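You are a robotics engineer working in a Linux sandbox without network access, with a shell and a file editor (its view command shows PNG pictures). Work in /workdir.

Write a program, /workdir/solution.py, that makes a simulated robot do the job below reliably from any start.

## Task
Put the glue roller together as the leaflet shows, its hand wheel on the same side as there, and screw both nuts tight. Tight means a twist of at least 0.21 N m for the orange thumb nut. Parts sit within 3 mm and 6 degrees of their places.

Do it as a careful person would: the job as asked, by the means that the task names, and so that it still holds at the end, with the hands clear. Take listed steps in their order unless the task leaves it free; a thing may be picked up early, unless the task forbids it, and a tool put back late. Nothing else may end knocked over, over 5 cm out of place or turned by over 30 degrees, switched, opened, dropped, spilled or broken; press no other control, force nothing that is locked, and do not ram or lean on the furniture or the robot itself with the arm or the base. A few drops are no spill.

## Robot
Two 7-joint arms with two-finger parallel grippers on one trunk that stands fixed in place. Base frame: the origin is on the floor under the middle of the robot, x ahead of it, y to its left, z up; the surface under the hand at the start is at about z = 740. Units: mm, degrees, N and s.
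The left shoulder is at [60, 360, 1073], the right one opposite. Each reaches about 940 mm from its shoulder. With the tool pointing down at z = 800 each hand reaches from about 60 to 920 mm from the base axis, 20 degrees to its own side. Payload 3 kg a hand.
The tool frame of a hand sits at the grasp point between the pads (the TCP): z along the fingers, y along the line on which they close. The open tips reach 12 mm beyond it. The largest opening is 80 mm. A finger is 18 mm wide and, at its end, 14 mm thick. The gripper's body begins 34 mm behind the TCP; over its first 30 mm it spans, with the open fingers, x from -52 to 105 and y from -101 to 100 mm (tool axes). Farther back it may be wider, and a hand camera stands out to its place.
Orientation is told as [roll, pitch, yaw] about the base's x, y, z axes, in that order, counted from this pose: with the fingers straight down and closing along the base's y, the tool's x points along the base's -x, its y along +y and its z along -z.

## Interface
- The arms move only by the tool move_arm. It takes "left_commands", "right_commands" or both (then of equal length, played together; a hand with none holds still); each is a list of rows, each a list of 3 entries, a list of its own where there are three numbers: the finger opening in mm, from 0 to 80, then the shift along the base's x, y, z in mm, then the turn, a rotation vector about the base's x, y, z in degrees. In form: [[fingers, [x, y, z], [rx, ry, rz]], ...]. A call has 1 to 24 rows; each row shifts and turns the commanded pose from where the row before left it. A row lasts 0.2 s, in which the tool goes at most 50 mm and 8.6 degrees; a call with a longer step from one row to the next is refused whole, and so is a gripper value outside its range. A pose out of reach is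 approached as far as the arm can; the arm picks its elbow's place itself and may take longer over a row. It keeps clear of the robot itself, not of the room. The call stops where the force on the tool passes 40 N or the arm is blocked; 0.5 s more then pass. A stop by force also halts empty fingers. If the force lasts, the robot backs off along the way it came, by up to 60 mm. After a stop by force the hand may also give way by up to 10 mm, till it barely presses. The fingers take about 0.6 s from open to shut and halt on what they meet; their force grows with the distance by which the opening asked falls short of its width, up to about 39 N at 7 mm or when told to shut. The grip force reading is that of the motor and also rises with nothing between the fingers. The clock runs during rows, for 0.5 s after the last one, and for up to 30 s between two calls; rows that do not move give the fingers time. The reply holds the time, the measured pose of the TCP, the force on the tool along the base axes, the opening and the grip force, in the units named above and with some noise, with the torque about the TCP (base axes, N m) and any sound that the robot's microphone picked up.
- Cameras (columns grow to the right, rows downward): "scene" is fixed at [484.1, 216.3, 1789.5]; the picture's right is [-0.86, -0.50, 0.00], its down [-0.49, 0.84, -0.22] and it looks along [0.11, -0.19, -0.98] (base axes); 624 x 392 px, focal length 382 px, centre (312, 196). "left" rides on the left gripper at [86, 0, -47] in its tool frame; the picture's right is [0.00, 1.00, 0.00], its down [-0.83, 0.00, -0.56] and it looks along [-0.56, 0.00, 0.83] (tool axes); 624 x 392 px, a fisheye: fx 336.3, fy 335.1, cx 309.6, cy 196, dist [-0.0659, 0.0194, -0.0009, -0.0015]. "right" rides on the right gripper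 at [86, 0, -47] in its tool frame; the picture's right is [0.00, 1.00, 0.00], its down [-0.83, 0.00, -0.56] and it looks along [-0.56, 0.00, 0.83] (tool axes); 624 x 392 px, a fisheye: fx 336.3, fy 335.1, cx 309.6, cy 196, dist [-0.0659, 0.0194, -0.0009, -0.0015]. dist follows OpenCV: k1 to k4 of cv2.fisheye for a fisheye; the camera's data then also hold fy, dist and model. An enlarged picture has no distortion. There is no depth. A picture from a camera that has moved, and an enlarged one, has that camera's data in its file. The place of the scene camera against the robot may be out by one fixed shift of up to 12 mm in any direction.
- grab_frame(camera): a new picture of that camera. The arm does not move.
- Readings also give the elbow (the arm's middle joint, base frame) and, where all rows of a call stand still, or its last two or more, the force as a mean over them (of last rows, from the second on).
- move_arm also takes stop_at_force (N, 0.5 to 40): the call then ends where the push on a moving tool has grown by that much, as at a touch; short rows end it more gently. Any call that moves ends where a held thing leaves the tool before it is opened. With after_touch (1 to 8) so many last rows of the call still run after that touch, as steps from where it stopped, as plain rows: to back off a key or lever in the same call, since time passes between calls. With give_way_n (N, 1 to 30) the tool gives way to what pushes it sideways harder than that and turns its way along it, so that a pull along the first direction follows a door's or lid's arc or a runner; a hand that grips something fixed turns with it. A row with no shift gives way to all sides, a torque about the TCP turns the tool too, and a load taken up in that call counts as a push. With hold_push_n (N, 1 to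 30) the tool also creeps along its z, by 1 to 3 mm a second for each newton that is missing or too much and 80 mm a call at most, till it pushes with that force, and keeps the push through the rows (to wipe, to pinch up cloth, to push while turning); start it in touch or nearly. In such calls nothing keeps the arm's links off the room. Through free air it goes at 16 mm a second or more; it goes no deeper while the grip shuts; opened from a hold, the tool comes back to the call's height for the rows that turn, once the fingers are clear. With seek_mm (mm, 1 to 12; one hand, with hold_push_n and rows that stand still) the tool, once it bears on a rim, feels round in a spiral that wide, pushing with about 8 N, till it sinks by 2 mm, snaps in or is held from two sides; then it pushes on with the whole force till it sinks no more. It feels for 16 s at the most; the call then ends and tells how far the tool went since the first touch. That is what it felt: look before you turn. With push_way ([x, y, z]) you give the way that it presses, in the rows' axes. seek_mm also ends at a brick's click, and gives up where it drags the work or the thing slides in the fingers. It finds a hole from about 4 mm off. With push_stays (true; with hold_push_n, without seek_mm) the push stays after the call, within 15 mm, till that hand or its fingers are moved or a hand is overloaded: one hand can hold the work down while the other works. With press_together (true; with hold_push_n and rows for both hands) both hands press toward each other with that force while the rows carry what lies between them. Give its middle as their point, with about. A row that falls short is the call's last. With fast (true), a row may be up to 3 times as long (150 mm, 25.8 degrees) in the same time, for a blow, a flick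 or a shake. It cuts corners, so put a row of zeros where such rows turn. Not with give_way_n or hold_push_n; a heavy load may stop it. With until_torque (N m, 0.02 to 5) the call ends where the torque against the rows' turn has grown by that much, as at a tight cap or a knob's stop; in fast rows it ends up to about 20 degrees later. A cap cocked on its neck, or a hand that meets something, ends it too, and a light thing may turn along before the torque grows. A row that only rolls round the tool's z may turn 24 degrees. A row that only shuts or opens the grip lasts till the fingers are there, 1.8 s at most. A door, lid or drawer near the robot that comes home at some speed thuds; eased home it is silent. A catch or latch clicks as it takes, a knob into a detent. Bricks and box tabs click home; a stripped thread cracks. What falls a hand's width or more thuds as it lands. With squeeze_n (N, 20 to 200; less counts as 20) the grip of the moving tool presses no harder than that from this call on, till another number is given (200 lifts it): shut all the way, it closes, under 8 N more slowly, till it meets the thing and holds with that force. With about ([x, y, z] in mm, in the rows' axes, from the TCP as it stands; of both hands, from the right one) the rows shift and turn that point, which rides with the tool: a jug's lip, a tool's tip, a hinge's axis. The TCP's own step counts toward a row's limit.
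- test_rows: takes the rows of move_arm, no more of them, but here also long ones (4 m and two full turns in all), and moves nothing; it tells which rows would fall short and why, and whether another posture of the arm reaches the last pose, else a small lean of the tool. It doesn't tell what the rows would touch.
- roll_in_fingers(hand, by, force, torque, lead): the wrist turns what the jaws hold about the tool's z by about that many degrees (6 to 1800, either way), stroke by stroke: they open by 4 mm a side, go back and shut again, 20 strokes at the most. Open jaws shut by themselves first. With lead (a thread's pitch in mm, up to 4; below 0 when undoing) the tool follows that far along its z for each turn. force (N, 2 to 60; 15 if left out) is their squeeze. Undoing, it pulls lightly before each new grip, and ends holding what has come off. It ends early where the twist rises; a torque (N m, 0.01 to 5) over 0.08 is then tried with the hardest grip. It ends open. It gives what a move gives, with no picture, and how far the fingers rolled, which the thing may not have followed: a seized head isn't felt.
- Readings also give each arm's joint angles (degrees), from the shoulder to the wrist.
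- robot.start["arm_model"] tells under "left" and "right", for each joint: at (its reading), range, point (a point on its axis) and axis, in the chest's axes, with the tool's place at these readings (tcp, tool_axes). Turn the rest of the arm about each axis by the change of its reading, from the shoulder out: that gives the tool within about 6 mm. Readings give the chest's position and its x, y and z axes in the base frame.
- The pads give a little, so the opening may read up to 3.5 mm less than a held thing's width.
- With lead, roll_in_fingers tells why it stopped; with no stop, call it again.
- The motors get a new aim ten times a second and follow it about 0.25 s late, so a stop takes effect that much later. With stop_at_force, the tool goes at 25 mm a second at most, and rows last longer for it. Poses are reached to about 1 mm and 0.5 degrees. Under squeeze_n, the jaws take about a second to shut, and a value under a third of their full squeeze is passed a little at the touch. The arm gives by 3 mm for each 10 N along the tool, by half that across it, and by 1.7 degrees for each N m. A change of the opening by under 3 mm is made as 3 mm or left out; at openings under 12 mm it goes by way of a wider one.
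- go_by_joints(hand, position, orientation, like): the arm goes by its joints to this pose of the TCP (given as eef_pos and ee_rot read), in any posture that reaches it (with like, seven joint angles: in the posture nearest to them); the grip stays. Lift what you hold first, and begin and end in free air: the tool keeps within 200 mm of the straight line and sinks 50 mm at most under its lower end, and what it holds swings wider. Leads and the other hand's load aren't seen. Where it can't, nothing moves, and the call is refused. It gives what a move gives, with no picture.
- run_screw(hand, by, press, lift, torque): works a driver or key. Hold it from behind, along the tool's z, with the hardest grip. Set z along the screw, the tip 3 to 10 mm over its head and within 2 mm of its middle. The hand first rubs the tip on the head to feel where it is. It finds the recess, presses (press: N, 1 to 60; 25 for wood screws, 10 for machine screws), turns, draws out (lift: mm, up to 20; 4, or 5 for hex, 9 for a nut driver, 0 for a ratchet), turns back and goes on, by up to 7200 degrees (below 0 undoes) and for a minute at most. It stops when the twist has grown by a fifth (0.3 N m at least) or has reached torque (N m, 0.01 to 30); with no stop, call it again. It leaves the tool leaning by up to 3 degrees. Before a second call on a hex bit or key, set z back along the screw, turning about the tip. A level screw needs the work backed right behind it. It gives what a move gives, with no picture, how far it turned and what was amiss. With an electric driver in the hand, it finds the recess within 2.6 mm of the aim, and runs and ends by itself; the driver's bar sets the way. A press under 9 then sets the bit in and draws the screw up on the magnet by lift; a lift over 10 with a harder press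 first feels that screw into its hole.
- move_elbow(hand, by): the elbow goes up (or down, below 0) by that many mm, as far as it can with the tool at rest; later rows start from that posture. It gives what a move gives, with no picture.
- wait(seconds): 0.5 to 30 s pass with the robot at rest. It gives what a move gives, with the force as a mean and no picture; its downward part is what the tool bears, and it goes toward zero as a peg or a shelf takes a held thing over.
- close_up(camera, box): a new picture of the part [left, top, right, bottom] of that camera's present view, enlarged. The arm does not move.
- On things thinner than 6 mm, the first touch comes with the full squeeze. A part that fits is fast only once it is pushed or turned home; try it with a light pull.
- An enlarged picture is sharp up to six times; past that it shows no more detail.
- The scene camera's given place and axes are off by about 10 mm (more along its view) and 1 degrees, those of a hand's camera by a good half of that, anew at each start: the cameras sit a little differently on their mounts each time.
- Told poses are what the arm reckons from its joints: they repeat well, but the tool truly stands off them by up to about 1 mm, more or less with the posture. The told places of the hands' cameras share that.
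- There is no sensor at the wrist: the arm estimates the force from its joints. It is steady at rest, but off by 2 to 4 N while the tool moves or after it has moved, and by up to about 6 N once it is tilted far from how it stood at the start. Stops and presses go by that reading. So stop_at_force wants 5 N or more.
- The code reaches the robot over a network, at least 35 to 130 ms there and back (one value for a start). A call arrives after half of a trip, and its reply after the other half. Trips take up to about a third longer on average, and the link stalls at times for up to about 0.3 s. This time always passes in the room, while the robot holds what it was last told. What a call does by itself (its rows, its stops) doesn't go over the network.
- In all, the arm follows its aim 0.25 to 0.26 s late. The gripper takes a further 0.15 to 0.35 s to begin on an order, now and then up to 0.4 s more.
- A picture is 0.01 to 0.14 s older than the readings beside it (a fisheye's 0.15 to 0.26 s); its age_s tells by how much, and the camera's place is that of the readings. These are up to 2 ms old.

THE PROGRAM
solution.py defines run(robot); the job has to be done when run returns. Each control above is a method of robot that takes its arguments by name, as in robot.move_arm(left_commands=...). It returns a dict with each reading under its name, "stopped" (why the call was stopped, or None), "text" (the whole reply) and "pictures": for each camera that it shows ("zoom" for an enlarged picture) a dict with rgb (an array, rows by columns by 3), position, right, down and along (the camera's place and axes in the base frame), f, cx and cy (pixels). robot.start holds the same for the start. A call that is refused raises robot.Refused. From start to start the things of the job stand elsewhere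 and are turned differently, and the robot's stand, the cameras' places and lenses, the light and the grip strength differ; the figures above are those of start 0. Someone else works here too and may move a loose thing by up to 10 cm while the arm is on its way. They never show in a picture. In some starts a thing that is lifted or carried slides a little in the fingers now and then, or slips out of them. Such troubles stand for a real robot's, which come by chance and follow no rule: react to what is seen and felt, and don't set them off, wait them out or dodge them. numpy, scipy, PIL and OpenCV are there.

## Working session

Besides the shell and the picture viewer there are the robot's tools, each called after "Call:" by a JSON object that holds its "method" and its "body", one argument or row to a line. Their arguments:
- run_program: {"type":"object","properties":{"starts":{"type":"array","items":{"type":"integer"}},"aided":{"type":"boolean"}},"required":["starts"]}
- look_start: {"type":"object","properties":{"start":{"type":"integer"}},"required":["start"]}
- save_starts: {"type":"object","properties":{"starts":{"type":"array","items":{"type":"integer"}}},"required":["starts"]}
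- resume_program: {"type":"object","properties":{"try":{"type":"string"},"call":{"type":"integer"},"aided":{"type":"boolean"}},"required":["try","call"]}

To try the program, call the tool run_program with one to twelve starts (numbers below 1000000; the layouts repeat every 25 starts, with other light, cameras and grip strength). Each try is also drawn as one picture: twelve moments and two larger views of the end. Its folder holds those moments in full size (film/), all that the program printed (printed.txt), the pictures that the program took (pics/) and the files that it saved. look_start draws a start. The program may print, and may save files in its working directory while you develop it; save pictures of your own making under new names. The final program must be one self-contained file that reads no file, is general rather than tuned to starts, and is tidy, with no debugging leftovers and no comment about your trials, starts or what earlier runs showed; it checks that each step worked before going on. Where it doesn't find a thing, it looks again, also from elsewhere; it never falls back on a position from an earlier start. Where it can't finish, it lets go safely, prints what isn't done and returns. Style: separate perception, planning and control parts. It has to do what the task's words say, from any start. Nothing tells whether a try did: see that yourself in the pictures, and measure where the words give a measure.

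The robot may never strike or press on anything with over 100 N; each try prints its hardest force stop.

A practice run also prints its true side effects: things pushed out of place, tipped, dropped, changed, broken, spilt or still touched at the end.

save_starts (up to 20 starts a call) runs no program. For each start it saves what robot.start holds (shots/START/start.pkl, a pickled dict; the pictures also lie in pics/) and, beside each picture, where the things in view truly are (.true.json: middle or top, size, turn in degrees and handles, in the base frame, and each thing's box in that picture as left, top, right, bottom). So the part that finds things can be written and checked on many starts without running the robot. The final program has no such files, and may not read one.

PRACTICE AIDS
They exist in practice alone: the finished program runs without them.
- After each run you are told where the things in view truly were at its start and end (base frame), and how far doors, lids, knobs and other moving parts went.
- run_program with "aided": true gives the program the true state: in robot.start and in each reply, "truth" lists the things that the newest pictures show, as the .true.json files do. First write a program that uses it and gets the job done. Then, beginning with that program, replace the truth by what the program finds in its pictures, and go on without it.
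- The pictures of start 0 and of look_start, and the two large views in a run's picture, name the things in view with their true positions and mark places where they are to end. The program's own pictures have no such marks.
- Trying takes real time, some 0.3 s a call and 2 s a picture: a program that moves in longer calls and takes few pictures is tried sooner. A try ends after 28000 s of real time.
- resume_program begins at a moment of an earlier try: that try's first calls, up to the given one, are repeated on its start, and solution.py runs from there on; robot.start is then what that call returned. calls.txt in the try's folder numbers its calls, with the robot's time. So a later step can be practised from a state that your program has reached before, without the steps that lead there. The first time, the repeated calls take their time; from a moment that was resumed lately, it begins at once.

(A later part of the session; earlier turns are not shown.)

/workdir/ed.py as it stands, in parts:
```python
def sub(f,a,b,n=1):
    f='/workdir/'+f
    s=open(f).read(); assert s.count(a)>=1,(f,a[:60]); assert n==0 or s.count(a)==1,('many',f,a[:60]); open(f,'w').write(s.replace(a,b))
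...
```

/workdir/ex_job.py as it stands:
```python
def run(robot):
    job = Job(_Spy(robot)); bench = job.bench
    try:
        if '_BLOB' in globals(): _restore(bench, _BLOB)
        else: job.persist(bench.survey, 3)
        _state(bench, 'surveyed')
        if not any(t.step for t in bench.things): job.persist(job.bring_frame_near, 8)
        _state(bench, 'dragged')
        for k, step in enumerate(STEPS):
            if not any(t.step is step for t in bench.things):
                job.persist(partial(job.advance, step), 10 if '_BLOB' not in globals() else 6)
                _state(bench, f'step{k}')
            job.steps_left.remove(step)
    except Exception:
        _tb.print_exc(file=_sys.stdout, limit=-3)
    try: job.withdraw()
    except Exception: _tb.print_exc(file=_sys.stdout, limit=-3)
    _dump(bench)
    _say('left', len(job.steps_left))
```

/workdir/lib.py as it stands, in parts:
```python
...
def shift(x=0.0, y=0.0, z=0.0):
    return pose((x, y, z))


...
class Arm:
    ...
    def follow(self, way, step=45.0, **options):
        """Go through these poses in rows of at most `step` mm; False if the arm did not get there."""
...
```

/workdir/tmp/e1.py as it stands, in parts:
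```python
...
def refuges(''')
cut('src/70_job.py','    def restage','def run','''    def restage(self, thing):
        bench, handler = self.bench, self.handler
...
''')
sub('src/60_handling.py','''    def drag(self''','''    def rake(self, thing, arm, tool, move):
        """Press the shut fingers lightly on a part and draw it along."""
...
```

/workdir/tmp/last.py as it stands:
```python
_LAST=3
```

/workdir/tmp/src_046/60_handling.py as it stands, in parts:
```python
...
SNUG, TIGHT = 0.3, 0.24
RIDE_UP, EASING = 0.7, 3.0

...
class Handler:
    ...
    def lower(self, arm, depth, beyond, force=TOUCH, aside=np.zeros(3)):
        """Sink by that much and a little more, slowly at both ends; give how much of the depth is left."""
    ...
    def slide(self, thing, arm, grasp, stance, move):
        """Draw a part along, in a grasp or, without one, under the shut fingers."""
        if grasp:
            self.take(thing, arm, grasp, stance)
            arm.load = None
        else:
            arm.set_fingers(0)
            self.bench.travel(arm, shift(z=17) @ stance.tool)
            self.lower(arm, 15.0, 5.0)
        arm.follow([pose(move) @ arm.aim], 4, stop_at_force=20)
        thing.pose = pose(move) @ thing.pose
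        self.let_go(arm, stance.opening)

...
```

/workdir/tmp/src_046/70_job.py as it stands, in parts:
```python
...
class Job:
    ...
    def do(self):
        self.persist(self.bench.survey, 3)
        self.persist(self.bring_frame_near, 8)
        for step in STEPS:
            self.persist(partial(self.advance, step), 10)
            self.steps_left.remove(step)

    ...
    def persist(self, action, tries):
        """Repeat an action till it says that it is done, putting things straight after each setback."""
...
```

```bash
cd /workdir && cat src/40_control.py && cat src/32_grasps.py
```

```text
# ======================================================================================
# Control: one arm's moves, grip and pictures
# ======================================================================================
class Setback(Exception):
    """A step did not work out; it may be tried again after a new look."""


class Hopeless(Exception):
    """The job can't be finished."""


class Arm:
    """Keeps the pose that the arm was last told (aim), what it reads, and what it holds."""

    def __init__(self, robot, side):
        self.robot, self.side = robot, side
        start = robot.start
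        chest = pose(start["chest position"], np.array(start["chest axes"]).T)
        self.kinematics = Kinematics(start["arm_model"][side], chest)
        self.read(start)
        self.aim, self.opening, self.first_joints = self.tool, min(self.gap, FULL_OPENING), self.joints
        self.camera = Camera(start["pictures"][side], self.tool)
        self.load, self.grasp, self.origin = None, None, None

    def read(self, reply):
        def value(name):
            return np.array(reply[f"{self.side}_{name}"], float)

        rotation = Rotation.from_euler("xyz", value("ee_rot"), degrees=True).as_matrix()
        self.tool = pose(value("eef_pos"), rotation) @ DOWN
        self.gap, self.force, self.moment = float(value("finger_gap")), value("contact_force"), value("moment")
        self.joints = value("joint angles")
        self.stopped, self.report, self.steady = reply["stopped"], reply["text"], False

    @property
    def hand(self):
        return hand_solids(round(self.gap), round(self.gap))

    @property
    def wound_up(self):
        return abs(self.joints[2]) > 40

    def bodies(self):
        return [(self.hand, np.eye(4))] + ([(self.load.solids, inverse(self.grasp.tool))] if self.load else [])

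    def _call(self, control, **arguments):
        try:
            self.read(getattr(self.robot, control)(**arguments))
        except self.robot.Refused as refusal:
            raise Setback(f"{control} was refused: {refusal}") from refusal

    def _send(self, rows, **options):
        """Play rows; False if the arm stopped or fell short."""
        self._call("move_arm", **{f"{self.side}_commands": rows}, **options)
        return not self.stopped and "out of reach" not in self.report

    def follow(self, way, step=45.0, **options):
        """Go through these poses in rows of at most `step` mm; False if the arm did not get there."""
        rows = []
        for goal in way:
            start = self.aim
            distance, angle = difference(start, goal)
            count = int(max(distance / step, angle / 8.3)) + 1
            for share in np.arange(1, count + 1) / count:
                between = blend(start, goal, share)
                move = (between[:3, 3] - self.aim[:3, 3]).round(1)
                spin = rotation_vector(between @ inverse(self.aim))
                rows.append([self.opening, move.tolist(), spin.tolist()])
                self.aim = pose(self.aim[:3, 3] + move, between[:3, :3])
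        for first in range(0, len(rows), 24):
            if not self._send(rows[first:first + 24], **options):
                self.aim = self.tool
                return False
        return True

    def feel_to(self, goal, step=5.0, force=12.0):
        """Go there slowly; False at a touch. The force is only estimated, so a stop counts if it comes twice."""
        return any(self.follow([goal], step, stop_at_force=float(force)) for _ in range(2))

    def feel_for_seat(self):
        """With the held part on a rim: circle, pressing lightly, till it slips in; give how far it sank."""
        level = self.tool[2, 3]
        self._send([[self.opening, [0, 0, 0], [0, 0, 0]]] * 3, hold_push_n=8.0, seek_mm=3.0, push_way=[0, 0, -1])
        self.aim = self.tool
        return level - self.tool[2, 3]

    def set_fingers(self, opening):
        self.opening = float(np.clip(opening, 0, FULL_OPENING))
        self._send([[self.opening, [0, 0, 0], [0, 0, 0]]])

    def holds(self):
        return self.load is not None and -4.5 < self.gap - self.grasp.width < 3

    def check_hold(self):
        if not self.holds():
            raise Setback(f"the {self.load.kind.name} is no longer held as it was")

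    def screw(self, **options):
        self._call("roll_in_fingers", hand=self.side, **options)
        self.aim, self.opening = self.tool, min(self.gap, FULL_OPENING)

    def raise_elbow(self):
        """The elbow drifts aside from move to move, and the plans count on it being up."""
        if abs(self.joints[2]) > 15:
            self._call("move_elbow", hand=self.side, by=200)

    def unwind_to(self, goal):
        """In free air: go there by the joints, into a posture like the first one."""
        angles = Rotation.from_matrix((goal @ DOWN)[:3, :3]).as_euler("xyz", degrees=True)
        self._call("go_by_joints", hand=self.side, position=goal[:3, 3].tolist(), orientation=angles.tolist(),
                   like=self.first_joints.tolist())
        self.aim = self.tool

    def settle(self):
        if not self.steady:
            self.read(self.robot.wait(seconds=0.5))
            self.steady = True

    def photograph(self, point, radius):
        """An enlarged picture of what lies within the radius round a point."""
        self.settle()
        view = self.tool @ self.camera.mount @ self.camera.correction
        seen = apply(inverse(view), point)
        middle = np.clip(self.camera.pixels(seen), 30, PICTURE_SIZE - 30)
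        half = max(50.0, self.camera.focal[0] * np.arctan(radius / np.linalg.norm(seen)))
        box = np.r_[np.maximum(middle - half, 0), np.minimum(middle + half, PICTURE_SIZE)]
        shot = self.robot.close_up(camera=self.side, box=box.astype(int).tolist())["pictures"]["zoom"]
        self.camera.note(shot, self.tool)
        return Picture(shot, self.camera, self.hand)


# ======================================================================================
# Planning: a grasp that suits both the place where a part lies and the place where it goes
# ======================================================================================
PAD = np.array([(x, 0, z) for x in np.arange(-8.5, 9) for z in np.arange(-4.5, FINGER_TIP)])
CAMERA_PLACE = np.array([86.0, 0.0, -47.0])
HOVER = 40.0
AMPLE_ROOM = 5.0
MOST_LEVERAGE = 185.0
NEAR_EDGE = 545.0
EASY_REACH, FULL_REACH = 750.0, 815.0


@dataclass(eq=False)
class Grasp:
    """The tool's pose in the part's frame, the part's width there, and a cost for how unsure the hold is."""
    tool: np.ndarray
    width: float
    cost: float = 0.0
    rough: bool = False

    def squared(self):
        """The same grasp with the pads flat on the part's faces, as they are once they press."""
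        across, point = self.tool[:3, 1], self.tool[:3, 3]
        return Grasp(pose(point) @ align(across, np.round(across)) @ pose(-point) @ self.tool, self.width)


@dataclass(eq=False)
class Site:
    """The poses that a part has or may get, their costs, and what the hand has to allow for there."""
    poses: np.ndarray
    obstacles: Obstacles
    spares: tuple
    costs: np.ndarray = 0.0
    falls: tuple = (0.0,)
    most_lean: float = 65.0
    least_room: float = 1.2


@dataclass(eq=False)
class Stance:
    """How the hand takes a part or lets it go: the part's resting pose, and the fingers' opening."""
    cost: float
    tool: np.ndarray
    rest: np.ndarray
    opening: float
    fall: float


@dataclass(eq=False)
class Transfer:
    cost: float
    arm: "Arm"
    grasp: Grasp
    take: Stance
    leave: Stance


@lru_cache(maxsize=None)
def grasps_of(kind, sliding=False):
    grasps = []
    for grip in kind.handles if sliding else kind.grips:
        flips = (1,) if any(apply(twin, grip.axis) @ grip.axis < -0.99 for twin in kind.twins) else (1, -1)
        boxes = np.array(grip.boxes, float)
        low, high = boxes[:, 0].min(0), boxes[:, 1].max(0)
        width = (high - low) @ grip.axis
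        hand = hand_solids(width + 4, width + 4)
        for angle, offset, bite, flip in itertools.product(grip.angles, grip.offsets, grip.bites, flips):
            along, across = apply(turn(grip.axis, angle), -EX if grip.axis[2] else -EZ), flip * grip.axis
            through = (low + high) / 2 + offset * np.cross(grip.axis, along)
            slanted = np.abs(along) > 1e-6
            entry = ((np.where(along > 0, low, high) - through)[slanted] / along[slanted]).max()
            tool = pose(through + (entry + bite - FINGER_TIP) * along,
                        np.array([np.cross(across, along), across, along]).T)
            pad = apply(tool, PAD)
            within = (pad[:, None] >= boxes[:, 0]) & (pad[:, None] <= boxes[:, 1]) | (grip.axis > 0)
            contact = pad[within.all(2).any(1)]
            cloud = apply(inverse(tool), kind.shape.solids.cloud)
            from_camera = np.linalg.norm(cloud - CAMERA_PLACE, axis=1).min()
            if len(contact) >= 30 and hand.clearance(cloud, 2) > 1 and (from_camera > 20 or kind.stands):
                lever = np.cross(contact.mean(0) - kind.balance * EX, EZ) @ grip.axis
                grasps.append(Grasp(tool, width, 150 / len(contact) + (kind.weight * lever / 60) ** 2
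                                    + abs(offset) / 40 + (25 / from_camera) ** 2))
    return grasps


def rough_grasps(thing):
    """Grasps from any side, to which a small part turns itself: for fishing it out of a tight spot.
    They stop short of its middle only where it is as wide there."""
    cloud, grasps = apply(thing.pose, thing.solids.cloud) - thing.centre, []
    for yaw, lean, bite in itertools.product(range(0, 360, 10), range(-48, 49, 12), (6, 10, 15)):
        tool = turn(EZ, yaw) @ turn(EY, lean) @ DOWN
        across, up = cloud @ tool[:3, 1], cloud[:, 2]
        tips, width = max(up.max() - bite, up.min() + 1.5) - apply(tool, PAD)[:, 2].min(), np.ptp(across)
        for short in (0, 8, 16, 24)[:1 + 3 * (abs(lean) > 20)]:
            tool[:3, 3] = (across.min() + width / 2) * tool[:3, 1] + tips * EZ - short * unit(tool[:3, 2] * (1, 1, 0))
            x, y, z = apply(inverse(tool), cloud).T
            pinched = y[(np.abs(x) < 8) & (z < FINGER_TIP - 3)]
            if width < FULL_OPENING - 7 and (not short or len(pinched) and np.ptp(pinched) > width - 2):
                grasps.append(Grasp(inverse(thing.pose) @ pose(thing.centre) @ tool, width,
                                    width / 8 + 15 / bite + short / 6, True))
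    return grasps


def makeshift_grasps(thing):
    """For a roller, the handles that are near enough to its balance to lift it by; else rough grasps."""
    kind = thing.kind
    if not kind.rolls:
        return rough_grasps(thing)
    return [grasp for grasp in grasps_of(kind, sliding=True)
            if kind.weight * abs(grasp.tool[0, 3] - kind.balance) < MOST_LEVERAGE]


def wary_of(tried, kind, grasps):
    """The grasps, made dearer the more of the tried ones came from the same side."""
    tools = np.array(kind.twins) @ np.reshape([grasp.tool for grasp in tried], (-1, 1, 4, 4))

    def repeats(grasp):
        along, across = (tools[..., :3, axis] @ grasp.tool[:3, axis] for axis in (2, 1))
        return ((along > 0.97) & (np.abs(across) > 0.97)).any(1).sum()

    return [replace(grasp, cost=grasp.cost + repeats(grasp) ** 2) for grasp in grasps]


def backed_off(tool, by):
    """The pose that far back, on the steepest line that runs along the pads."""
    across = tool[:3, 1]
    return pose(by * unit(EZ - across[2] * across)) @ tool


def rough_costs(arm, site, grasps):
    """For each grasp and each of a site's poses: what the arm's posture and the hand's lean cost."""
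    tools = site.poses[None] @ np.array([grasp.tool for grasp in grasps])[:, None]
    leans = np.degrees(np.arccos(np.clip(-tools[..., 2, 2], -1, 1)))
    costs, able = np.full(leans.shape, np.inf), leans < site.most_lean
    heights = tools[able][:, 2] @ np.insert(hand_solids(0, 0).corners, 3, 1, axis=1).T
    able[able] = heights.min(1, initial=np.inf) > TABLE_TOP
    costs[able] = arm.kinematics.postures(tools[able]).cost + (leans[able] / 30) ** 2
    return costs + site.costs


def best_stance(arm, site, grasp, rough, bound=np.inf):
    """The cheapest way, under the bound, for the hand to come to or leave a site with this grasp."""
    def hand(spare):
        return hand_solids(round(grasp.width), round(min(grasp.width + spare, FULL_OPENING)))

    extras = sorted((fall / 12 + 8 / spare, fall, spare) for fall in site.falls for spare in site.spares)
    best = None
    for k in np.argsort(rough)[:14]:
        lowest_tool = site.poses[k] @ grasp.tool
        if rough[k] + extras[0][0] >= bound or site.obstacles.room(
                hand(min(site.spares)), shift(z=max(site.falls)) @ lowest_tool, 2) < site.least_room:
            continue
        for extra, fall, spare in extras:
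            if rough[k] + extra < bound:
                tool, bodies = shift(z=fall) @ lowest_tool, [(hand(spare), np.eye(4))]
                way = [tool, backed_off(tool, 12), backed_off(tool, HOVER), raised(backed_off(tool, HOVER), bodies)]
                room = site.obstacles.way_room(arm.kinematics, way, bodies, AMPLE_ROOM)
                cost = rough[k] + extra + 4 / room - 4 / AMPLE_ROOM if room >= site.least_room else np.inf
                if cost < bound:
                    best, bound = Stance(cost, tool, site.poses[k], min(grasp.width + spare, FULL_OPENING), fall), cost
    return best


def plan_leaving(arm, grasp, target):
    """How to leave a part that is held already; it seldom sits quite as planned, so the limits are wider."""
    site = replace(target, least_room=0.4, most_lean=1.15 * target.most_lean)
    return best_stance(arm, site, grasp, rough_costs(arm, site, [grasp])[0])


def plan_transfer(arms, grasps, source, target):
    """The best arm and grasp to take a part from one site to another, or None."""
    options = []
    for arm, first in itertools.product(arms, range(0, len(grasps), 100)):
        batch = grasps[first:first + 100]
        here, there = rough_costs(arm, source, batch), rough_costs(arm, target, batch)
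        options += [(grasp.cost + a.min() + b.min(), arm, grasp, a, b) for grasp, a, b in zip(batch, here, there)]
    best, bound = None, np.inf
    for floor, arm, grasp, here, there in sorted(options, key=lambda option: option[0]):
        if floor + 1 >= bound:
            break
        take = best_stance(arm, source, grasp, here, bound - grasp.cost - there.min())
        leave = take and best_stance(arm, target, grasp, there, bound - grasp.cost - take.cost)
        if leave:
            best = Transfer(grasp.cost + take.cost + leave.cost, arm, grasp, take, leave)
            bound = 0.95 * best.cost
    return best


def plan_stroke(arm, obstacles):
    """Poses for a clockwise turn of the hand, in small steps, that passes through its present pose."""
    for back in (50, 75, 25, 100, 0):
        stroke = [arm.aim @ turn(EZ, angle - back) for angle in range(0, 105, 5)]
        if obstacles.way_room(arm.kinematics, stroke[::2], [(hand_solids(28, 44), np.eye(4))], 2) > 0:
            return stroke
    return None


def lying_site(thing, others):
    return Site(thing.pose @ np.array(thing.kind.twins), Obstacles(others), (18, 12, 7))


def seat_site(step, frame, others):
    return Site(frame.pose @ step.seat @ np.array(step.kind.twins), Obstacles(others), (10, 6),
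                falls=tuple(np.unique(np.linspace(0, step.fall, 7))), most_lean=4.0 if step.kind is NUT else 50.0)


class Relief:
    """The table from above: how high things stand on it."""
    CELL, LOW, HIGH = 2.0, np.array([400.0, -700.0]), np.array([1200.0, 700.0])

    def __init__(self, things):
        self.heights = np.zeros(((self.HIGH - self.LOW) / self.CELL).astype(int), np.float32)
        bodies = [apply(thing.pose, body) for thing in things for body in thing.solids.bodies]
        for body in sorted(bodies, key=lambda body: body[:, 2].max()):
            outline = cv2.convexHull(np.stack(self.cells(body)[::-1], -1))
            cv2.fillConvexPoly(self.heights, outline, float(body[:, 2].max() - TABLE_TOP))
        self.heights[:int((NEAR_EDGE - self.LOW[0]) / self.CELL)] = -1

    def keep_between(self, things):
        """Trust the table's top only between these things, which stand on it."""
        corners = np.vstack([apply(thing.pose, thing.solids.corners) for thing in things])
        between = cv2.fillConvexPoly(np.zeros(self.heights.shape, np.uint8),
                                     cv2.convexHull(np.stack(self.cells(corners)[::-1], -1)), 1)
        self.heights[between == 0] = -1

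    def cells(self, points):
        index = np.clip(np.round((points[..., :2] - self.LOW) / self.CELL), 0, np.array(self.heights.shape) - 1)
        return tuple(np.moveaxis(index.astype(np.int32), -1, 0))

    def margins(self, free):
        """For each cell, the distance to the nearest one that is not free."""
        return self.CELL * cv2.distanceTransform(free.astype(np.uint8), cv2.DIST_L2, 5)


def free_spots(radius, others, shoulders):
    """A few level places with room for that radius, within reach of those shoulders, and the cost of each."""
    relief = Relief(others)
    relief.keep_between([other for other in others if other.kind.stands])
    spots = np.array([(*spot, TABLE_TOP) for spot in grid((NEAR_EDGE, -500), (860, 500), 12)])
    cells, costs = relief.cells(spots), np.full(len(spots), np.inf)
    for level in (0, BOARD_THICKNESS):
        spare = relief.margins(np.abs(relief.heights - level) < 0.5)[cells] - 0.8 * radius
        spots[spare > 0, 2], costs[spare > 0] = TABLE_TOP + level, 8 / spare[spare > 0]
    for height, wanted in ((12, 45), (60, 110)):
        costs += 3 * np.maximum(1 - (relief.margins(relief.heights < height)[cells] - radius) / wanted, 0)
    for shoulder in shoulders:
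        costs += np.maximum(np.linalg.norm(spots[:, :2] - shoulder[:2], axis=1) - 720, 0) / 12
    chosen = []
    for k in np.argsort(costs)[:np.isfinite(costs).sum()]:
        if len(chosen) < 6 and all(np.linalg.norm(spots[k] - spots[other]) > 55 for other in chosen):
            chosen.append(k)
    return [(spots[k], costs[k]) for k in chosen]


def ways_to_rest(kind):
    """Groups of turns, best first: upright, tipped so that the part rights itself, on a side, or nearly so."""
    def tipped(place, share):
        size = np.ptp(apply(place, kind.shape.solids.corners), axis=0)
        tips = share * np.degrees(np.arctan2(size[:2], size[2]))
        return [turn(axis, side * tip) @ place for axis, tip in zip((EY, EX), tips) for side in (-1, 1)]

    level = np.eye(4)
    if kind.rolls:
        return [[level]]
    sides = [align(up, EZ) for up in (EX, -EX, EY, -EY) if np.abs(up) @ kind.shape.solids.high < 31]
    return [[level], tipped(level, 0.45), tipped(level, 0.8), sides,
            [place for side in sides for place in tipped(side, 0.5)]]


def resting_sites(kind, groups, others, shoulders, falls=(0.0, 3.0)):
    """For each group of turns, the free places where a part may be put down like that."""
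    shape, obstacles = kind.shape, Obstacles(others)
    spots = free_spots(min(shape.radius, 62), others, shoulders)
    for turns in groups:
        poses, costs = [], []
        for (spot, cost), tilt, yaw in itertools.product(spots, turns, range(0, 360, 30)):
            place = turn(EZ, yaw) @ pose(rotation=tilt[:3, :3]) @ pose(-shape.centre)
            place = pose(spot - EZ * apply(place, shape.solids.corners)[:, 2].min()) @ place
            if not kind.rolls or obstacles.room(shape.solids, shift(z=8) @ place, 8) > 7:
                poses.append(place)
                costs.append(cost)
        if poses:
            yield Site(np.array(poses), obstacles, (10, 6), np.array(costs), falls)


def plan_restaging(arms, thing, others, seat, tried):
    """A transfer that turns a part toward upright, else one that brings it to a freer place; and its site.
    If the nearer arm hardly reaches the part's seat, that place is one from which the other can take over."""
    kind, source = thing.kind, lying_site(thing, others)
    shoulders = [nearest(arms, thing.centre).kinematics.shoulder]
    if np.linalg.norm(seat[:2, 3] - shoulders[0][:2]) > FULL_REACH - 25:
        shoulders.append(nearest(arms, seat[:3, 3]).kinematics.shoulder)
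    options = [(grasps_of(kind), ways_to_rest(kind) + [[thing.pose]]), (makeshift_grasps(thing), [[thing.pose]])]
    for grasps, groups in options:
        for site in resting_sites(kind, groups, others, shoulders):
            if transfer := plan_transfer(arms, wary_of(tried, kind, grasps), source, site):
                return transfer, site
    return None


def ways_into_the_open(arm, thing, site):
    """Level moves that take a part to where it can be lifted, away from tall things or nearer to the arm,
    best first. A roller may graze something on the way, as it swings aside."""
    obstacles, relief = site.obstacles, Relief(site.obstacles.things)
    margins = relief.margins((relief.heights >= 0) & (relief.heights < 12))
    grasps = sorted(grasps_of(thing.kind), key=lambda grasp: grasp.cost)[:40]

    def merit(move):
        spot, there = thing.centre + move, replace(site, poses=pose(move) @ site.poses, least_room=2.0)
        liftable = any(best_stance(arm, there, *option) for option in zip(grasps, rough_costs(arm, there, grasps)))
        return (100 * liftable + min(margins[relief.cells(spot)], 80)
                - max(np.linalg.norm((spot - arm.kinematics.shoulder)[:2]) - EASY_REACH, 0))

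    def rooms(move):
        return np.array([some.room(thing.solids, pose(move + 3 * EZ) @ thing.pose, 2)
                         for some in (obstacles, obstacles.firm)])

    least, present, moves = rooms(np.zeros(3)) - (5 if thing.kind.rolls else 1), merit(np.zeros(3)), []
    for x, y in circle((0, 0), 1, 24):
        line = np.outer((6, 12, 20, 30, 40, 50, 60, 70, 80), (x, y, 0))
        moves += itertools.takewhile(lambda move: all(rooms(move) > least), line)
    merits = np.array([merit(move) for move in moves])
    return [moves[k] for k in np.argsort(-merits) if merits[k] > present + 5]


def holds_for_towing(arms, thing, site, tried):
    """Arms, grasps and stances for taking a roller by some piece of it that is free, best first."""
    grasps = wary_of(tried, thing.kind, grasps_of(thing.kind, sliding=True))
    holds = [(arm, grasp, best_stance(arm, site, grasp, rough))
             for arm in arms for grasp, rough in zip(grasps, rough_costs(arm, site, grasps))]
    return sorted((hold for hold in holds if hold[2]), key=lambda hold: hold[1].cost + hold[2].cost)


def holds_for_raking(arms, thing, site):
    """Arms and stances, with no grasp, in which the shut fingers press on a part's top."""
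    top, bodies = apply(thing.pose, thing.solids.corners)[:, 2].max(), [(hand_solids(0, 0), np.eye(4))]
    for lean, yaw, arm in itertools.product((0, -15, 15, -26, 26, -36, 36, -52, 52), range(0, 360, 15), arms):
        tool = (shift(*thing.centre[:2], top - 2) @ turn(EZ, yaw) @ turn(EY, lean) @ DOWN
                @ shift(9 * np.sign(lean), 0, -FINGER_TIP))
        if site.obstacles.way_room(arm.kinematics, [tool, shift(z=17) @ tool, raised(tool, bodies)], bodies, 3) > 2:
            yield arm, None, Stance(0.0, tool, thing.pose, 0.0, 0.0)


def plan_sliding(arms, thing, others, tried):
    """For a part that can't be lifted where it lies: an arm, its grasp and stance, and a move that draws it out."""
    site = lying_site(thing, others)
    holds = holds_for_towing(arms, thing, site, tried) if thing.kind.rolls else holds_for_raking(arms, thing, site)
    moves = ways_into_the_open(nearest(arms, thing.centre), thing, site)
    for move, (arm, grasp, stance) in itertools.product(moves[:60], itertools.islice(holds, 25)):
        bodies = [(hand_solids(round(stance.opening), round(stance.opening)), np.eye(4))]
        way = [pose(share * move) @ stance.tool for share in (0.25, 0.5, 0.75, 1)]
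        way += [backed_off(way[-1], HOVER), raised(backed_off(way[-1], HOVER), bodies)]
        if site.obstacles.way_room(arm.kinematics, way, bodies, 3) > site.least_room:
            return arm, grasp, stance, move
    return None


def refuges(arm, others):
    """Sites for getting rid of a held part, best first; a roller goes back to where it lay."""
    kind, shoulders = arm.load.kind, [arm.kinematics.shoulder]
    origin = [Site(arm.origin @ np.array(kind.twins), Obstacles(others), (10, 6), falls=(0.0, 3.0))]
    yield from origin * kind.rolls
    yield from resting_sites(kind, ways_to_rest(kind), others, shoulders)
    yield from origin
    yield from resting_sites(kind, [[DOWN @ inverse(arm.grasp.tool)]], others, shoulders, (0.0, 4.0, 8.0, 16.0))
```

```bash
cd /workdir && grep -n -E "STATE|slide|Setback|lower ->" runs/047_start307/log.txt | cut -c1-220 | tail -50
```

```text
49:[162 272s r220] STATE surveyed rss 289
90:[264 460s r333] STATE dragged rss 309
106:[293 512s r366] lower -> 7.1 left 0.5 F[-0.9  0.1  3.2]
110:[299 521s r371] STATE step0 rss 309
123:[324 569s r402] lower -> 44.1 left -0.1 F[-0.2 -0.9 -0.6]
127:[330 577s r406] STATE step1 rss 309
130:Setback: the bronze bearing is not where it was.
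151:[389 702s r471] lower -> 44.1 left -0.1 F[-0.5 -0.8 -0.3]
155:[394 710s r476] STATE step2 rss 309
162:Setback: the steel roller did not come up.
188:[462 833s r543] lower -> 13.0 left 0.1 F[-0.6  1.4  2.2]
192:[467 840s r549] STATE step3 rss 309
205:[492 888s r586] lower -> 62.7 left -0.1 F[-1.2  0.5  1.2]
209:[497 895s r590] STATE step4 rss 309
228:[528 939s r626] lower -> 63.9 left 0.1 F[-0.9 -1.   1.2]
232:[533 946s r631] STATE step5 rss 309
245:[559 990s r662] lower -> 12.8 left -0.4 F[ 1.2 -1.3  0.4]
249:[564 997s r668] STATE step6 rss 309
265:[594 1046s r700] lower -> 11.0 left -0.5 F[-0.4  0.   2.1]
269:[600 1053s r705] STATE step7 rss 309
282:[624 1091s r729] lower -> 10.9 left -0.2 F[-0.3  1.2  1.1]
286:[629 1098s r733] STATE step8 rss 309
299:[653 1137s r761] lower -> 18.0 left 0.2 F[-0.1 -0.5  0. ]
303:[658 1144s r766] STATE step9 rss 309
304:[658 1144s r769] slide bridge bar [ 865.3 -223.6  744. ] [ -0. -80.   0.] lean 15 rake
307:[666 1165s r779] lower -> 15.0 left 0.2 F[-2.   0.5  1.5]
311:[679 1187s r793] slide bridge bar [ 865.1 -229.6  744. ] [ -0. -80.   0.] lean 15 rake
314:[687 1210s r801] lower -> 15.0 left 0.3 F[-1.9 -0.7  1.7]
318:[699 1233s r815] slide bridge bar [ 865.2 -233.5  744. ] [ -0. -80.   0.] lean 15 rake
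321:[707 1254s r824] lower -> 15.0 left 0.5 F[-1.1  0.5  0.1]
325:[721 1279s r841] slide bridge bar [ 864.7 -245.3  744. ] [ -0. -80.   0.] lean 15 rake
328:[729 1302s r851] lower -> 15.0 left 0.2 F[-0.8 -0.5  0.4]
332:[741 1324s r867] slide bridge bar [ 864.9 -251.2  744. ] [ -0. -80.   0.] lean 15 rake
335:[749 1346s r875] lower -> 15.0 left 0.4 F[-1.6  0.4  1. ]
339:[763 1373s r893] slide bridge bar [ 864.1 -260.4  744. ] [ -0. -80.   0.] lean 15 rake
342:[771 1394s r900] lower -> 15.0 left 0.2 F[-0.4 -1.6  1.8]
346:[784 1417s r917] slide bridge bar [ 864.6 -264.4  744. ] [ -0. -80.   0.] lean 15 rake
349:[792 1441s r927] lower -> 15.0 left 0.0 F[-0.4 -0.3  1.8]
353:Setback: there is no way to take the bridge bar.
368:[851 1558s r985] lower -> 15.0 left -0.3 F[-1.8  0.2  0.8]
385:[890 1615s r1020] lower -> 18.3 left 0.6 F[ 0.4 -1.5  1.5]
389:[896 1622s r1025] STATE step10 rss 350
407:[924 1666s r1061] lower -> 10.1 left 6.5 F[-0.6 -1.4  1.9]
423:[955 1866s r1279] STATE step11 rss 350
430:[974 1904s r1303] lower -> 15.0 left -0.7 F[-1.1 -1.2  3.6]
449:[1009 1961s r1340] lower -> 10.7 left 6.7 F[-1.4  0.5  0.9]
465:[1039 2157s r1577] STATE step12 rss 350
478:[1067 2210s r1619] lower -> 8.5 left -0.2 F[-1.   0.1 -1.3]
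482:[1073 2218s r1625] STATE step13 rss 350
```

```bash
cd /workdir && awk '$1>=658 && $1<=690' runs/047_start307/moves.txt | cut -c1-260; sed -n 303,316p runs/047_start307/log.txt | cut -c1-250; sed -n 349,370p runs/047_start307/log.txt | cut -c1-250; grep -n "BAR\b" src/10_parts.py
```

```text
659 r 1 [0 0 0] [0 0 0] open 0 {} | at [ 698.2  -64.9 1013. ] lag [-0.2  0.  -0.4] [-0.  -0.1  0.2] F [ 0.6  0.4 -1.1] M [ 0.   0.  -0.1] -0.08 gap 0.0 q [ 15  31  13  84  -7  66 -31] 
660 r 12 [ 172.6 -158.7 -103.8] [  7.9 -14.9 -59.5] open 0 {} | at [ 871.  -223.6  909.8] lag [0.2 0.  0.6] [ 0.3  0.1 -0.3] F [-0.9 -0.5  0.4] M [ 0.1 -0.1  0.1] 0.05 gap 0.0 q [11 55 -1 62 -2 48 11] 
661 r 24 [   0.     0.  -117.3] [-0.  0.  0.] open 0 {'stop_at_force': 12.0} | at [ 871.3 -223.7  792.2] lag [ 0.5 -0.1 15. ] [ 0.2  0.1 -0.1] F [-0.1  0.3  1.1] M [-0.  -0.1 -0.1] -0.09 gap 0.0 q [11 67 -2 58 -2 40 12] 
662 r 3 [  0.    0.  -14.7] [-0. -0.  0.] open 0 {'stop_at_force': 12.0} | at [ 871.  -223.9  777.4] lag [ 0.2 -0.3  0.2] [ 0.2  0.1 -0.1] F [-2.1  0.9 -0.1] M [-0.1 -0.3 -0.1] -0.05 gap 0.0 q [11 69 -2 57 -2 40 12] 
663 r 8 [ 0.  0. -7.] [-0. -0. -0.] open 0 {'stop_at_force': 6.0} | at [ 871.3 -223.6  770.5] lag [0.5 0.  0.3] [ 0.2  0.1 -0.1] F [-1.5  0.2  0.8] M [ 0.  -0.2 -0.1] -0.13 gap 0.0 q [11 70 -2 56 -2 40 12] 
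664 r 2 [ 0.  0. -5.] [-0. -0. -0.] open 0 {'stop_at_force': 6.0} | at [ 870.9 -223.3  765. ] lag [ 0.1  0.3 -0.2] [ 0.2  0.1 -0.1] F [-0.9  0.   1.1] M [ 0.1 -0.1 -0.1] -0.08 gap 0.0 q [11 70 -2 56 -2 39 12] 
665 r 9 [ 0.  0. -8.] [-0. -0. -0.] open 0 {'stop_at_force': 6.0} | at [ 872.1 -223.4  762.8] lag [1.3 0.2 5.6] [ 0.2  0.1 -0.1] F [-2.6 -0.8  0.4] M [ 0.1 -0.2 -0.1] -0.08 gap 0.0 q [11 71 -2 54 -2 40 12] stopped in row 9 (ri
666 r 6 [-1.3 -0.2 -5.6] [-0.2 -0.1  0.1] open 0 {'stop_at_force': 6.0} | at [ 871.4 -223.9  762.6] lag [ 0.6 -0.3  5.4] [ 0.2  0.1 -0.1] F [-2.   0.5  1.5] M [-0.1 -0.1 -0.1] -0.09 gap 0.0 q [11 71 -2 55 -2 39 12] stopped in row 4 (ri
667 r 20 [  0. -80.   0.] [-0. -0. -0.] open 0 {'stop_at_force': 20} | at [ 871.9 -303.5  762.6] lag [0.5 0.4 0. ] [-0. -0. -0.] F [-1.2  1.4  1.7] M [-0.2 -0.  -0. ] -0.02 gap 0.0 q [ 4 68  0 61 -1 37  5] 
668 r 1 [0 0 0] [0 0 0] open 0 {} | at [ 871.9 -303.5  762.7] lag [0.5 0.4 0.1] [-0. -0. -0.] F [-1.3  1.3  2.1] M [-0.2 -0.  -0. ] -0.02 gap 0.0 q [ 4 68  0 61 -1 36  5] 
669 r 9 [ 0.  -0.1 40. ] [-0. -0. -0.] open 0 {'stop_at_force': 12.0} | at [ 871.3 -303.7  802.1] lag [-0.1  0.3 -0.5] [-0. -0. -0.] F [ 0.6 -0.6 -1.1] M [ 0.2  0.  -0.1] -0.06 gap 0.0 q [ 4 63  0 64 -1 38  5] 
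670 r 9 [-78.4   5.1 182.6] [-0.2 14.9  0.2] open 0 {} | at [ 792.6 -298.5  985.5] lag [-0.3  0.1  0.8] [-0.2 -0.3  0.4] F [-1.2  0.3 -0.6] M [ 0.1 -0.1 -0.2] -0.17 gap 0.0 q [ 5 38  0 75  0 66  5] 
673 r 5 [  9.   72.1 -18.7] [ 0.2  0.2 -0.3] open 0 {} | at [ 802.  -226.7  966.8] lag [ 0.  -0.4  0.1] [-0.2 -0.1 -0.3] F [-1.1 -1.4 -0.2] M [ 0.2 -0.2  0. ] 0.03 gap 0.0 q [10 44  1 68 -1 68 11] 
676 r 20 [ 47.2 -53.9   2. ] [-14.8 -16.2 138.9] open 0 {} | at [ 849.5 -280.6  968.6] lag [ 0.3 -0.1 -0. ] [-0.3 -0.   0.2] F [-1.7  0.2 -0.7] M [ 0.1 -0.2 -0.2] -0.18 gap 0.0 q [ -11   46   24   72  -20   51 -125] 
680 r 1 [0 0 0] [0 0 0] open 0 {} | at [ 849.8 -280.4  968. ] lag [ 0.6  0.1 -0.6] [-0.3 -0.  -0.1] F [-0.7  0.9  0.4] M [ 0.1 -0.1 -0.2] -0.16 gap 0.0 q [  -2   44   11   73   -9   50 -130] 
681 r 20 [ 20.8  50.8 -58.8] [  32.9    1.2 -135.8] open 0 {} | at [ 869.7 -229.1  910.3] lag [-0.9  0.5  1.1] [ 0.1  0.2 -0.2] F [0.1 0.4 1.2] M [-0.1  0.   0. ] 0.0 gap 0.0 q [ 18  55 -13  63  11  48   6] 
682 r 24 [   0.     0.  -117.3] [-0. -0.  0.] open 0 {'stop_at_force': 12.0} | at [ 870.6 -229.3  792.4] lag [-0.   0.3 15.2] [0.1 0.3 0.1] F [-0.8  0.8  1.3] M [-0.1 -0.1  0. ] 0.02 gap 0.0 q [ 16  67 -12  59  11  41   6] 
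683 r 3 [  0.    0.  -14.7] [-0.  0.  0.] open 0 {'stop_at_force': 12.0} | at [ 870.5 -229.9  777.6] lag [-0.1 -0.3  0.4] [0.1 0.3 0. ] F [-1.2  1.2  0.8] M [-0.2 -0.2  0. ] 0.02 gap 0.0 q [ 16  69 -11  57  11  40   6] 
684 r 8 [ 0.  0. -7.] [ 0.  0. -0.] open 0 {'stop_at_force': 6.0} | at [ 870.4 -229.5  770.2] lag [-0.2  0.1 -0. ] [0.1 0.3 0. ] F [-1.8  1.1  1.1] M [-0.1 -0.3 -0.1] -0.05 gap 0.0 q [ 16  70 -11  57  11  40   6] 
685 r 2 [ 0.  0. -5.] [ 0.  0. -0.] open 0 {'stop_at_force': 6.0} | at [ 870.3 -229.5  765.9] lag [-0.3  0.1  0.7] [0.1 0.3 0. ] F [-2.6 -0.4  1.1] M [-0.  -0.4  0. ] 0.03 gap 0.0 q [ 16  70 -11  56  11  40   6] 
686 r 9 [ 0.  0. -8.] [ 0.  0. -0.] open 0 {'stop_at_force': 6.0} | at [ 870.3 -229.4  762.8] lag [-0.3  0.2  5.6] [0.  0.3 0. ] F [-1.9  0.   3.4] M [-0.  -0.2  0. ] 0.0 gap 0.0 q [ 16  71 -11  56  11  40   6] stopped in row 8 (ri
687 r 6 [ 0.3 -0.2 -5.6] [ 0.  -0.3  0. ] open 0 {'stop_at_force': 6.0} | at [ 870.2 -229.2  762.9] lag [-0.4  0.4  5.7] [0.1 0.  0.1] F [-1.9 -0.7  1.7] M [ 0.  -0.2 -0. ] -0.01 gap 0.0 q [ 16  71 -11  56  11  39   6] stopped in row 5 (ri
688 r 21 [  0. -80.   0.] [ 0. -0. -0.] open 0 {'stop_at_force': 20} | at [ 869.7 -309.4  762.5] lag [-0.5 -0.2 -0.4] [ 0. -0.  0.] F [-0.4 -0.4  1.3] M [ 0.2 -0.2 -0. ] -0.04 gap 0.0 q [ 10  68 -10  62  12  36  -1] 
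689 r 1 [0 0 0] [0 0 0] open 0 {} | at [ 869.7 -309.4  762.5] lag [-0.5 -0.2 -0.4] [ 0. -0.  0.] F [-0.6 -0.4  1.1] M [ 0.2 -0.2 -0.1] -0.05 gap 0.0 q [ 10  68 -10  62  12  36  -1] 
690 r 9 [ 0.  -0.1 40. ] [ 0. -0. -0.] open 0 {'stop_at_force': 12.0} | at [ 870.3 -309.5  802.5] lag [ 0.1 -0.2 -0.4] [ 0. -0.  0.] F [-1.   1.3 -1.1] M [-0.1 -0.2 -0.2] -0.19 gap 0.0 q [ 10  63 -10  65  12  38  -1] 
[658 1144s r766] STATE step9 rss 309
[658 1144s r769] slide bridge bar [ 865.3 -223.6  744. ] [ -0. -80.   0.] lean 15 rake
[665 1164s r777] STOPPED move_arm stopped in row 9 (right hand): touch
[666 1165s r779] STOPPED move_arm stopped in row 4 (right hand): touch
[666 1165s r779] lower -> 15.0 left 0.2 F[-2.   0.5  1.5]
[672 1177s r785] patches gold 952,-329 a10800 | grey 859,-231 a859 | white 859,-231 a966
[672 1177s r785] patches 
[679 1187s r790]   search bridge bar p[149, 150] 0.89 seen 1.00 tint 0.90 [ 865.1 -229.6  743.8] [  -0.     0.9 -150.8] 
[679 1187s r793] slide bridge bar [ 865.1 -229.6  744. ] [ -0. -80.   0.] lean 15 rake
[686 1208s r800] STOPPED move_arm stopped in row 8 (right hand): touch
[687 1210s r801] STOPPED move_arm stopped in row 5 (right hand): touch
[687 1210s r801] lower -> 15.0 left 0.3 F[-1.9 -0.7  1.7]
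[693 1224s r807] patches gold 956,-355 a13393 | grey 866,-243 a837 | white 858,-229 a461
[693 1224s r807] patches 
[792 1441s r927] lower -> 15.0 left 0.0 F[-0.4 -0.3  1.8]
[799 1456s r933] patches gold 956,-354 a13174 | grey 981,-470 a123 | grey 864,-280 a862 | white 980,-470 a152 | white 794,-455 a726 | white 852,-259 a227
[799 1456s r933] patches 
[806 1467s r939]   search bridge bar p[167, 168] 0.87 seen 1.00 tint 0.85 [ 863.9 -270.7  744.2] [-0.1 -0.5 28.3] 
Setback: there is no way to take the bridge bar.
[813 1486s r950]   search frame p[169] 0.70 seen 0.60 tint 0.87 [667.4   8.1 739.4] [  0.    0.  133.1] 
[817 1495s r955]   search frame p[170] 0.74 seen 0.46 tint 1.00 [667.4   8.1 740.1] [  0.1   0.  133.2] 
[820 1499s r958]   search frame p[171] 0.74 seen 0.52 tint 1.00 [667.4   8.2 740. ] [  0.1  -0.  133.2] 
[820 1499s r958]   fit frame p[169, 170, 171] 0.72 seen 0.53 tint 0.95 [667.4   8.1 740. ] [  0.1  -0.  133.2] moved [ 0.   0.1 -0. ] [ 0.1 -0.   0. ]
[820 1499s r958] calibrated [  1.1  -1.6 -12.4] [0.1 0.3 0.3] sd [0.3 0.1 0.2] [0.  0.1 0.1] cast [6.3 8.8]
[820 1499s r958] patches 
[825 1512s r963] patches gold 955,-311 a9916 | green 977,-129 a784 | grey 966,-153 a6709 | grey 860,-264 a845 | white 965,-154 a7026 | white 857,-261 a686
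[832 1524s r969]   search bridge bar p[173, 174] 0.88 seen 1.00 tint 0.88 [ 863.8 -270.8  743.8] [   0.     0.8 -151.7] 
[832 1524s r969] take bridge bar [ 863.8 -270.8  744. ] right w18 tcp[ 0.  11.3 12.5] lean 30 open 30 cost 3.7+5.4
[837 1534s r973]   best bridge bar p[175] 0.82 seen 1.00 tint 0.90 [ 863.6 -271.2  744.4] [   0.3   -0.5 -151.6] n1 moved [0.4 0.2 0.4] [ 0.3 -0.5  0. ]
[841 1540s r975] take -> gap 16.9 F[-2.9 -0.4  2.2] M[ 0.3 -0.2  0.2] tcp[ 0.  10.9 12.9]
[845 1544s r978]   best bridge bar p[176] 0.73 seen 0.84 tint 0.80 [ 863.1 -271.1  783.3] [  -0.6    0.3 -152.1] n1 moved [-0.1 -0.7 -0.4] [-0.6  0.  -0.3]
[845 1544s r978] pick_up -> gap 16.9 F[-2.2  0.6 -0.6] M[ 0.2 -0.3 -0. ] tcp[ 0.  11.5 13.4] [ 23.9  24.  -87.4] x[-0.9 -0.5 -0. ]
[845 1544s r978] put_down bridge bar
[851 1558s r985] lower -> 15.0 left -0.3 F[-1.8  0.2  0.8]
[853 1562s r987] put_down -> [ 751.  -226.8  809.1]
[857 1566s r989] patches grey 746,-221 a859 | white 746,-221 a968
231:BAR = Kind("bridge bar", bar_shape(), "grey", BOX_TURNS, (
249:         *[Step(BAR, shift(x, 0, POST_TOP + 4), 18, fall=2) for x in SIDES],
```

```bash
cd /workdir && cp -r src tmp/src_047 && python3 - <<'E'
from ed import *
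sub('src/60_handling.py','''            self.lower(arm, 15.0, 5.0)
        arm.follow''','''            self.lower(arm, 15.0, 5.0)
            arm.follow([shift(z=-BEAR_DOWN) @ arm.aim], 1)
        arm.follow''')
sub('src/60_handling.py','RIDE_UP, EASING = 0.7, 3.0','RIDE_UP, EASING, BEAR_DOWN = 0.7, 3.0, 2.5')
sub('src/70_job.py','self.persist(partial(self.advance, step), 10)','self.persist(partial(self.advance, step), 16)')
sub('ex_job.py',"10 if '_BLOB' not in globals() else 6","16 if '_BLOB' not in globals() else 8")
E
echo "_LAST=10" > tmp/last.py; cat tmp/ex_upto.py; ./py res.py 047_start307 step9 tmp/last.py tmp/ex_upto.py quick.py ex_job.py; ls runs | tail -12
```

```text
_advance = Job.advance
def _adv(self, step):
    if STEPS.index(step) > _LAST: raise Hopeless('enough')
    return _advance(self, step)
Job.advance = _adv
/workdir/runs/047_start307 call 658
046_start322
046_start323
046_start324
047_start300
047_start302
047_start303
047_start304
047_start307
047_start308
047_start309
047_start311
047_start312
```

Call:
{"method": "resume_program", "body": {
  "try": "047_start307",
  "call": 658
}}

```text
start 307: the program ran to its end; ended at 1247 s after 62 calls; force stops 0; side effects: none; picture: runs/048_start307/film.png
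truly, at the start (base frame, mm): glue roller frame middle [759.0, 0.0, 804.0], turned -160.0 degrees; glue trough middle [580.0, 327.0, 763.0], turned -73.0 degrees; steel glue roller middle [865.0, 337.0, 769.0], turned 23.0 degrees; rubber pressure roller middle [709.0, 314.0, 772.0], turned -89.0 degrees; bronze bottom bearing middle [700.0, -202.0, 757.0], turned -81.0 degrees; tall nylon bearing middle [766.0, -149.0, 769.0], turned 32.0 degrees; blue cap bearing middle [780.0, -287.0, 757.0], turned -67.0 degrees; bridge bar middle [864.0, -223.0, 744.0], turned 29.0 degrees; bronze bottom bearing middle [540.0, -236.0, 749.0], turned -15.0 degrees; tall nylon bearing middle [796.0, -209.0, 769.0], turned -90.0 degrees; blue cap bearing middle [708.0, -268.0, 757.0], turned 35.0 degrees; bridge bar middle [673.0, -335.0, 752.0], turned -148.0 degrees; feed table middle [620.0, -178.0, 760.0], turned -90.0 degrees; orange thumb nut middle [551.0, -312.0, 748.0], turned 128.0 degrees; orange thumb nut middle [570.0, -369.0, 749.0], turned 51.0 degrees; bearing board middle [708.0, -240.0, 744.0], turned -90.0 degrees
truly, at the end (base frame, mm): glue roller frame middle [681.0, 20.0, 804.0], turned 133.0 degrees; glue trough middle [668.0, 7.0, 765.0], turned -47.0 degrees; steel glue roller middle [659.0, 17.0, 792.0], turned 133.0 degrees; rubber pressure roller middle [668.0, 8.0, 835.0], turned -47.0 degrees; bronze bottom bearing middle [717.0, -45.0, 783.0], turned -47.0 degrees; tall nylon bearing middle [717.0, -45.0, 813.0], turned -47.0 degrees; blue cap bearing middle [618.0, 61.0, 844.0], turned -47.0 degrees; bridge bar middle [619.0, 61.0, 857.0], turned -47.0 degrees; bronze bottom bearing middle [619.0, 60.0, 783.0], turned -47.0 degrees;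 tall nylon bearing middle [618.0, 61.0, 813.0], turned -47.0 degrees; blue cap bearing middle [718.0, -44.0, 844.0], turned -47.0 degrees; bridge bar middle [717.0, -44.0, 857.0], turned -47.0 degrees; feed table middle [620.0, -178.0, 760.0], turned -90.0 degrees; orange thumb nut middle [551.0, -312.0, 748.0], turned 128.0 degrees; orange thumb nut middle [570.0, -369.0, 749.0], turned 51.0 degrees
```

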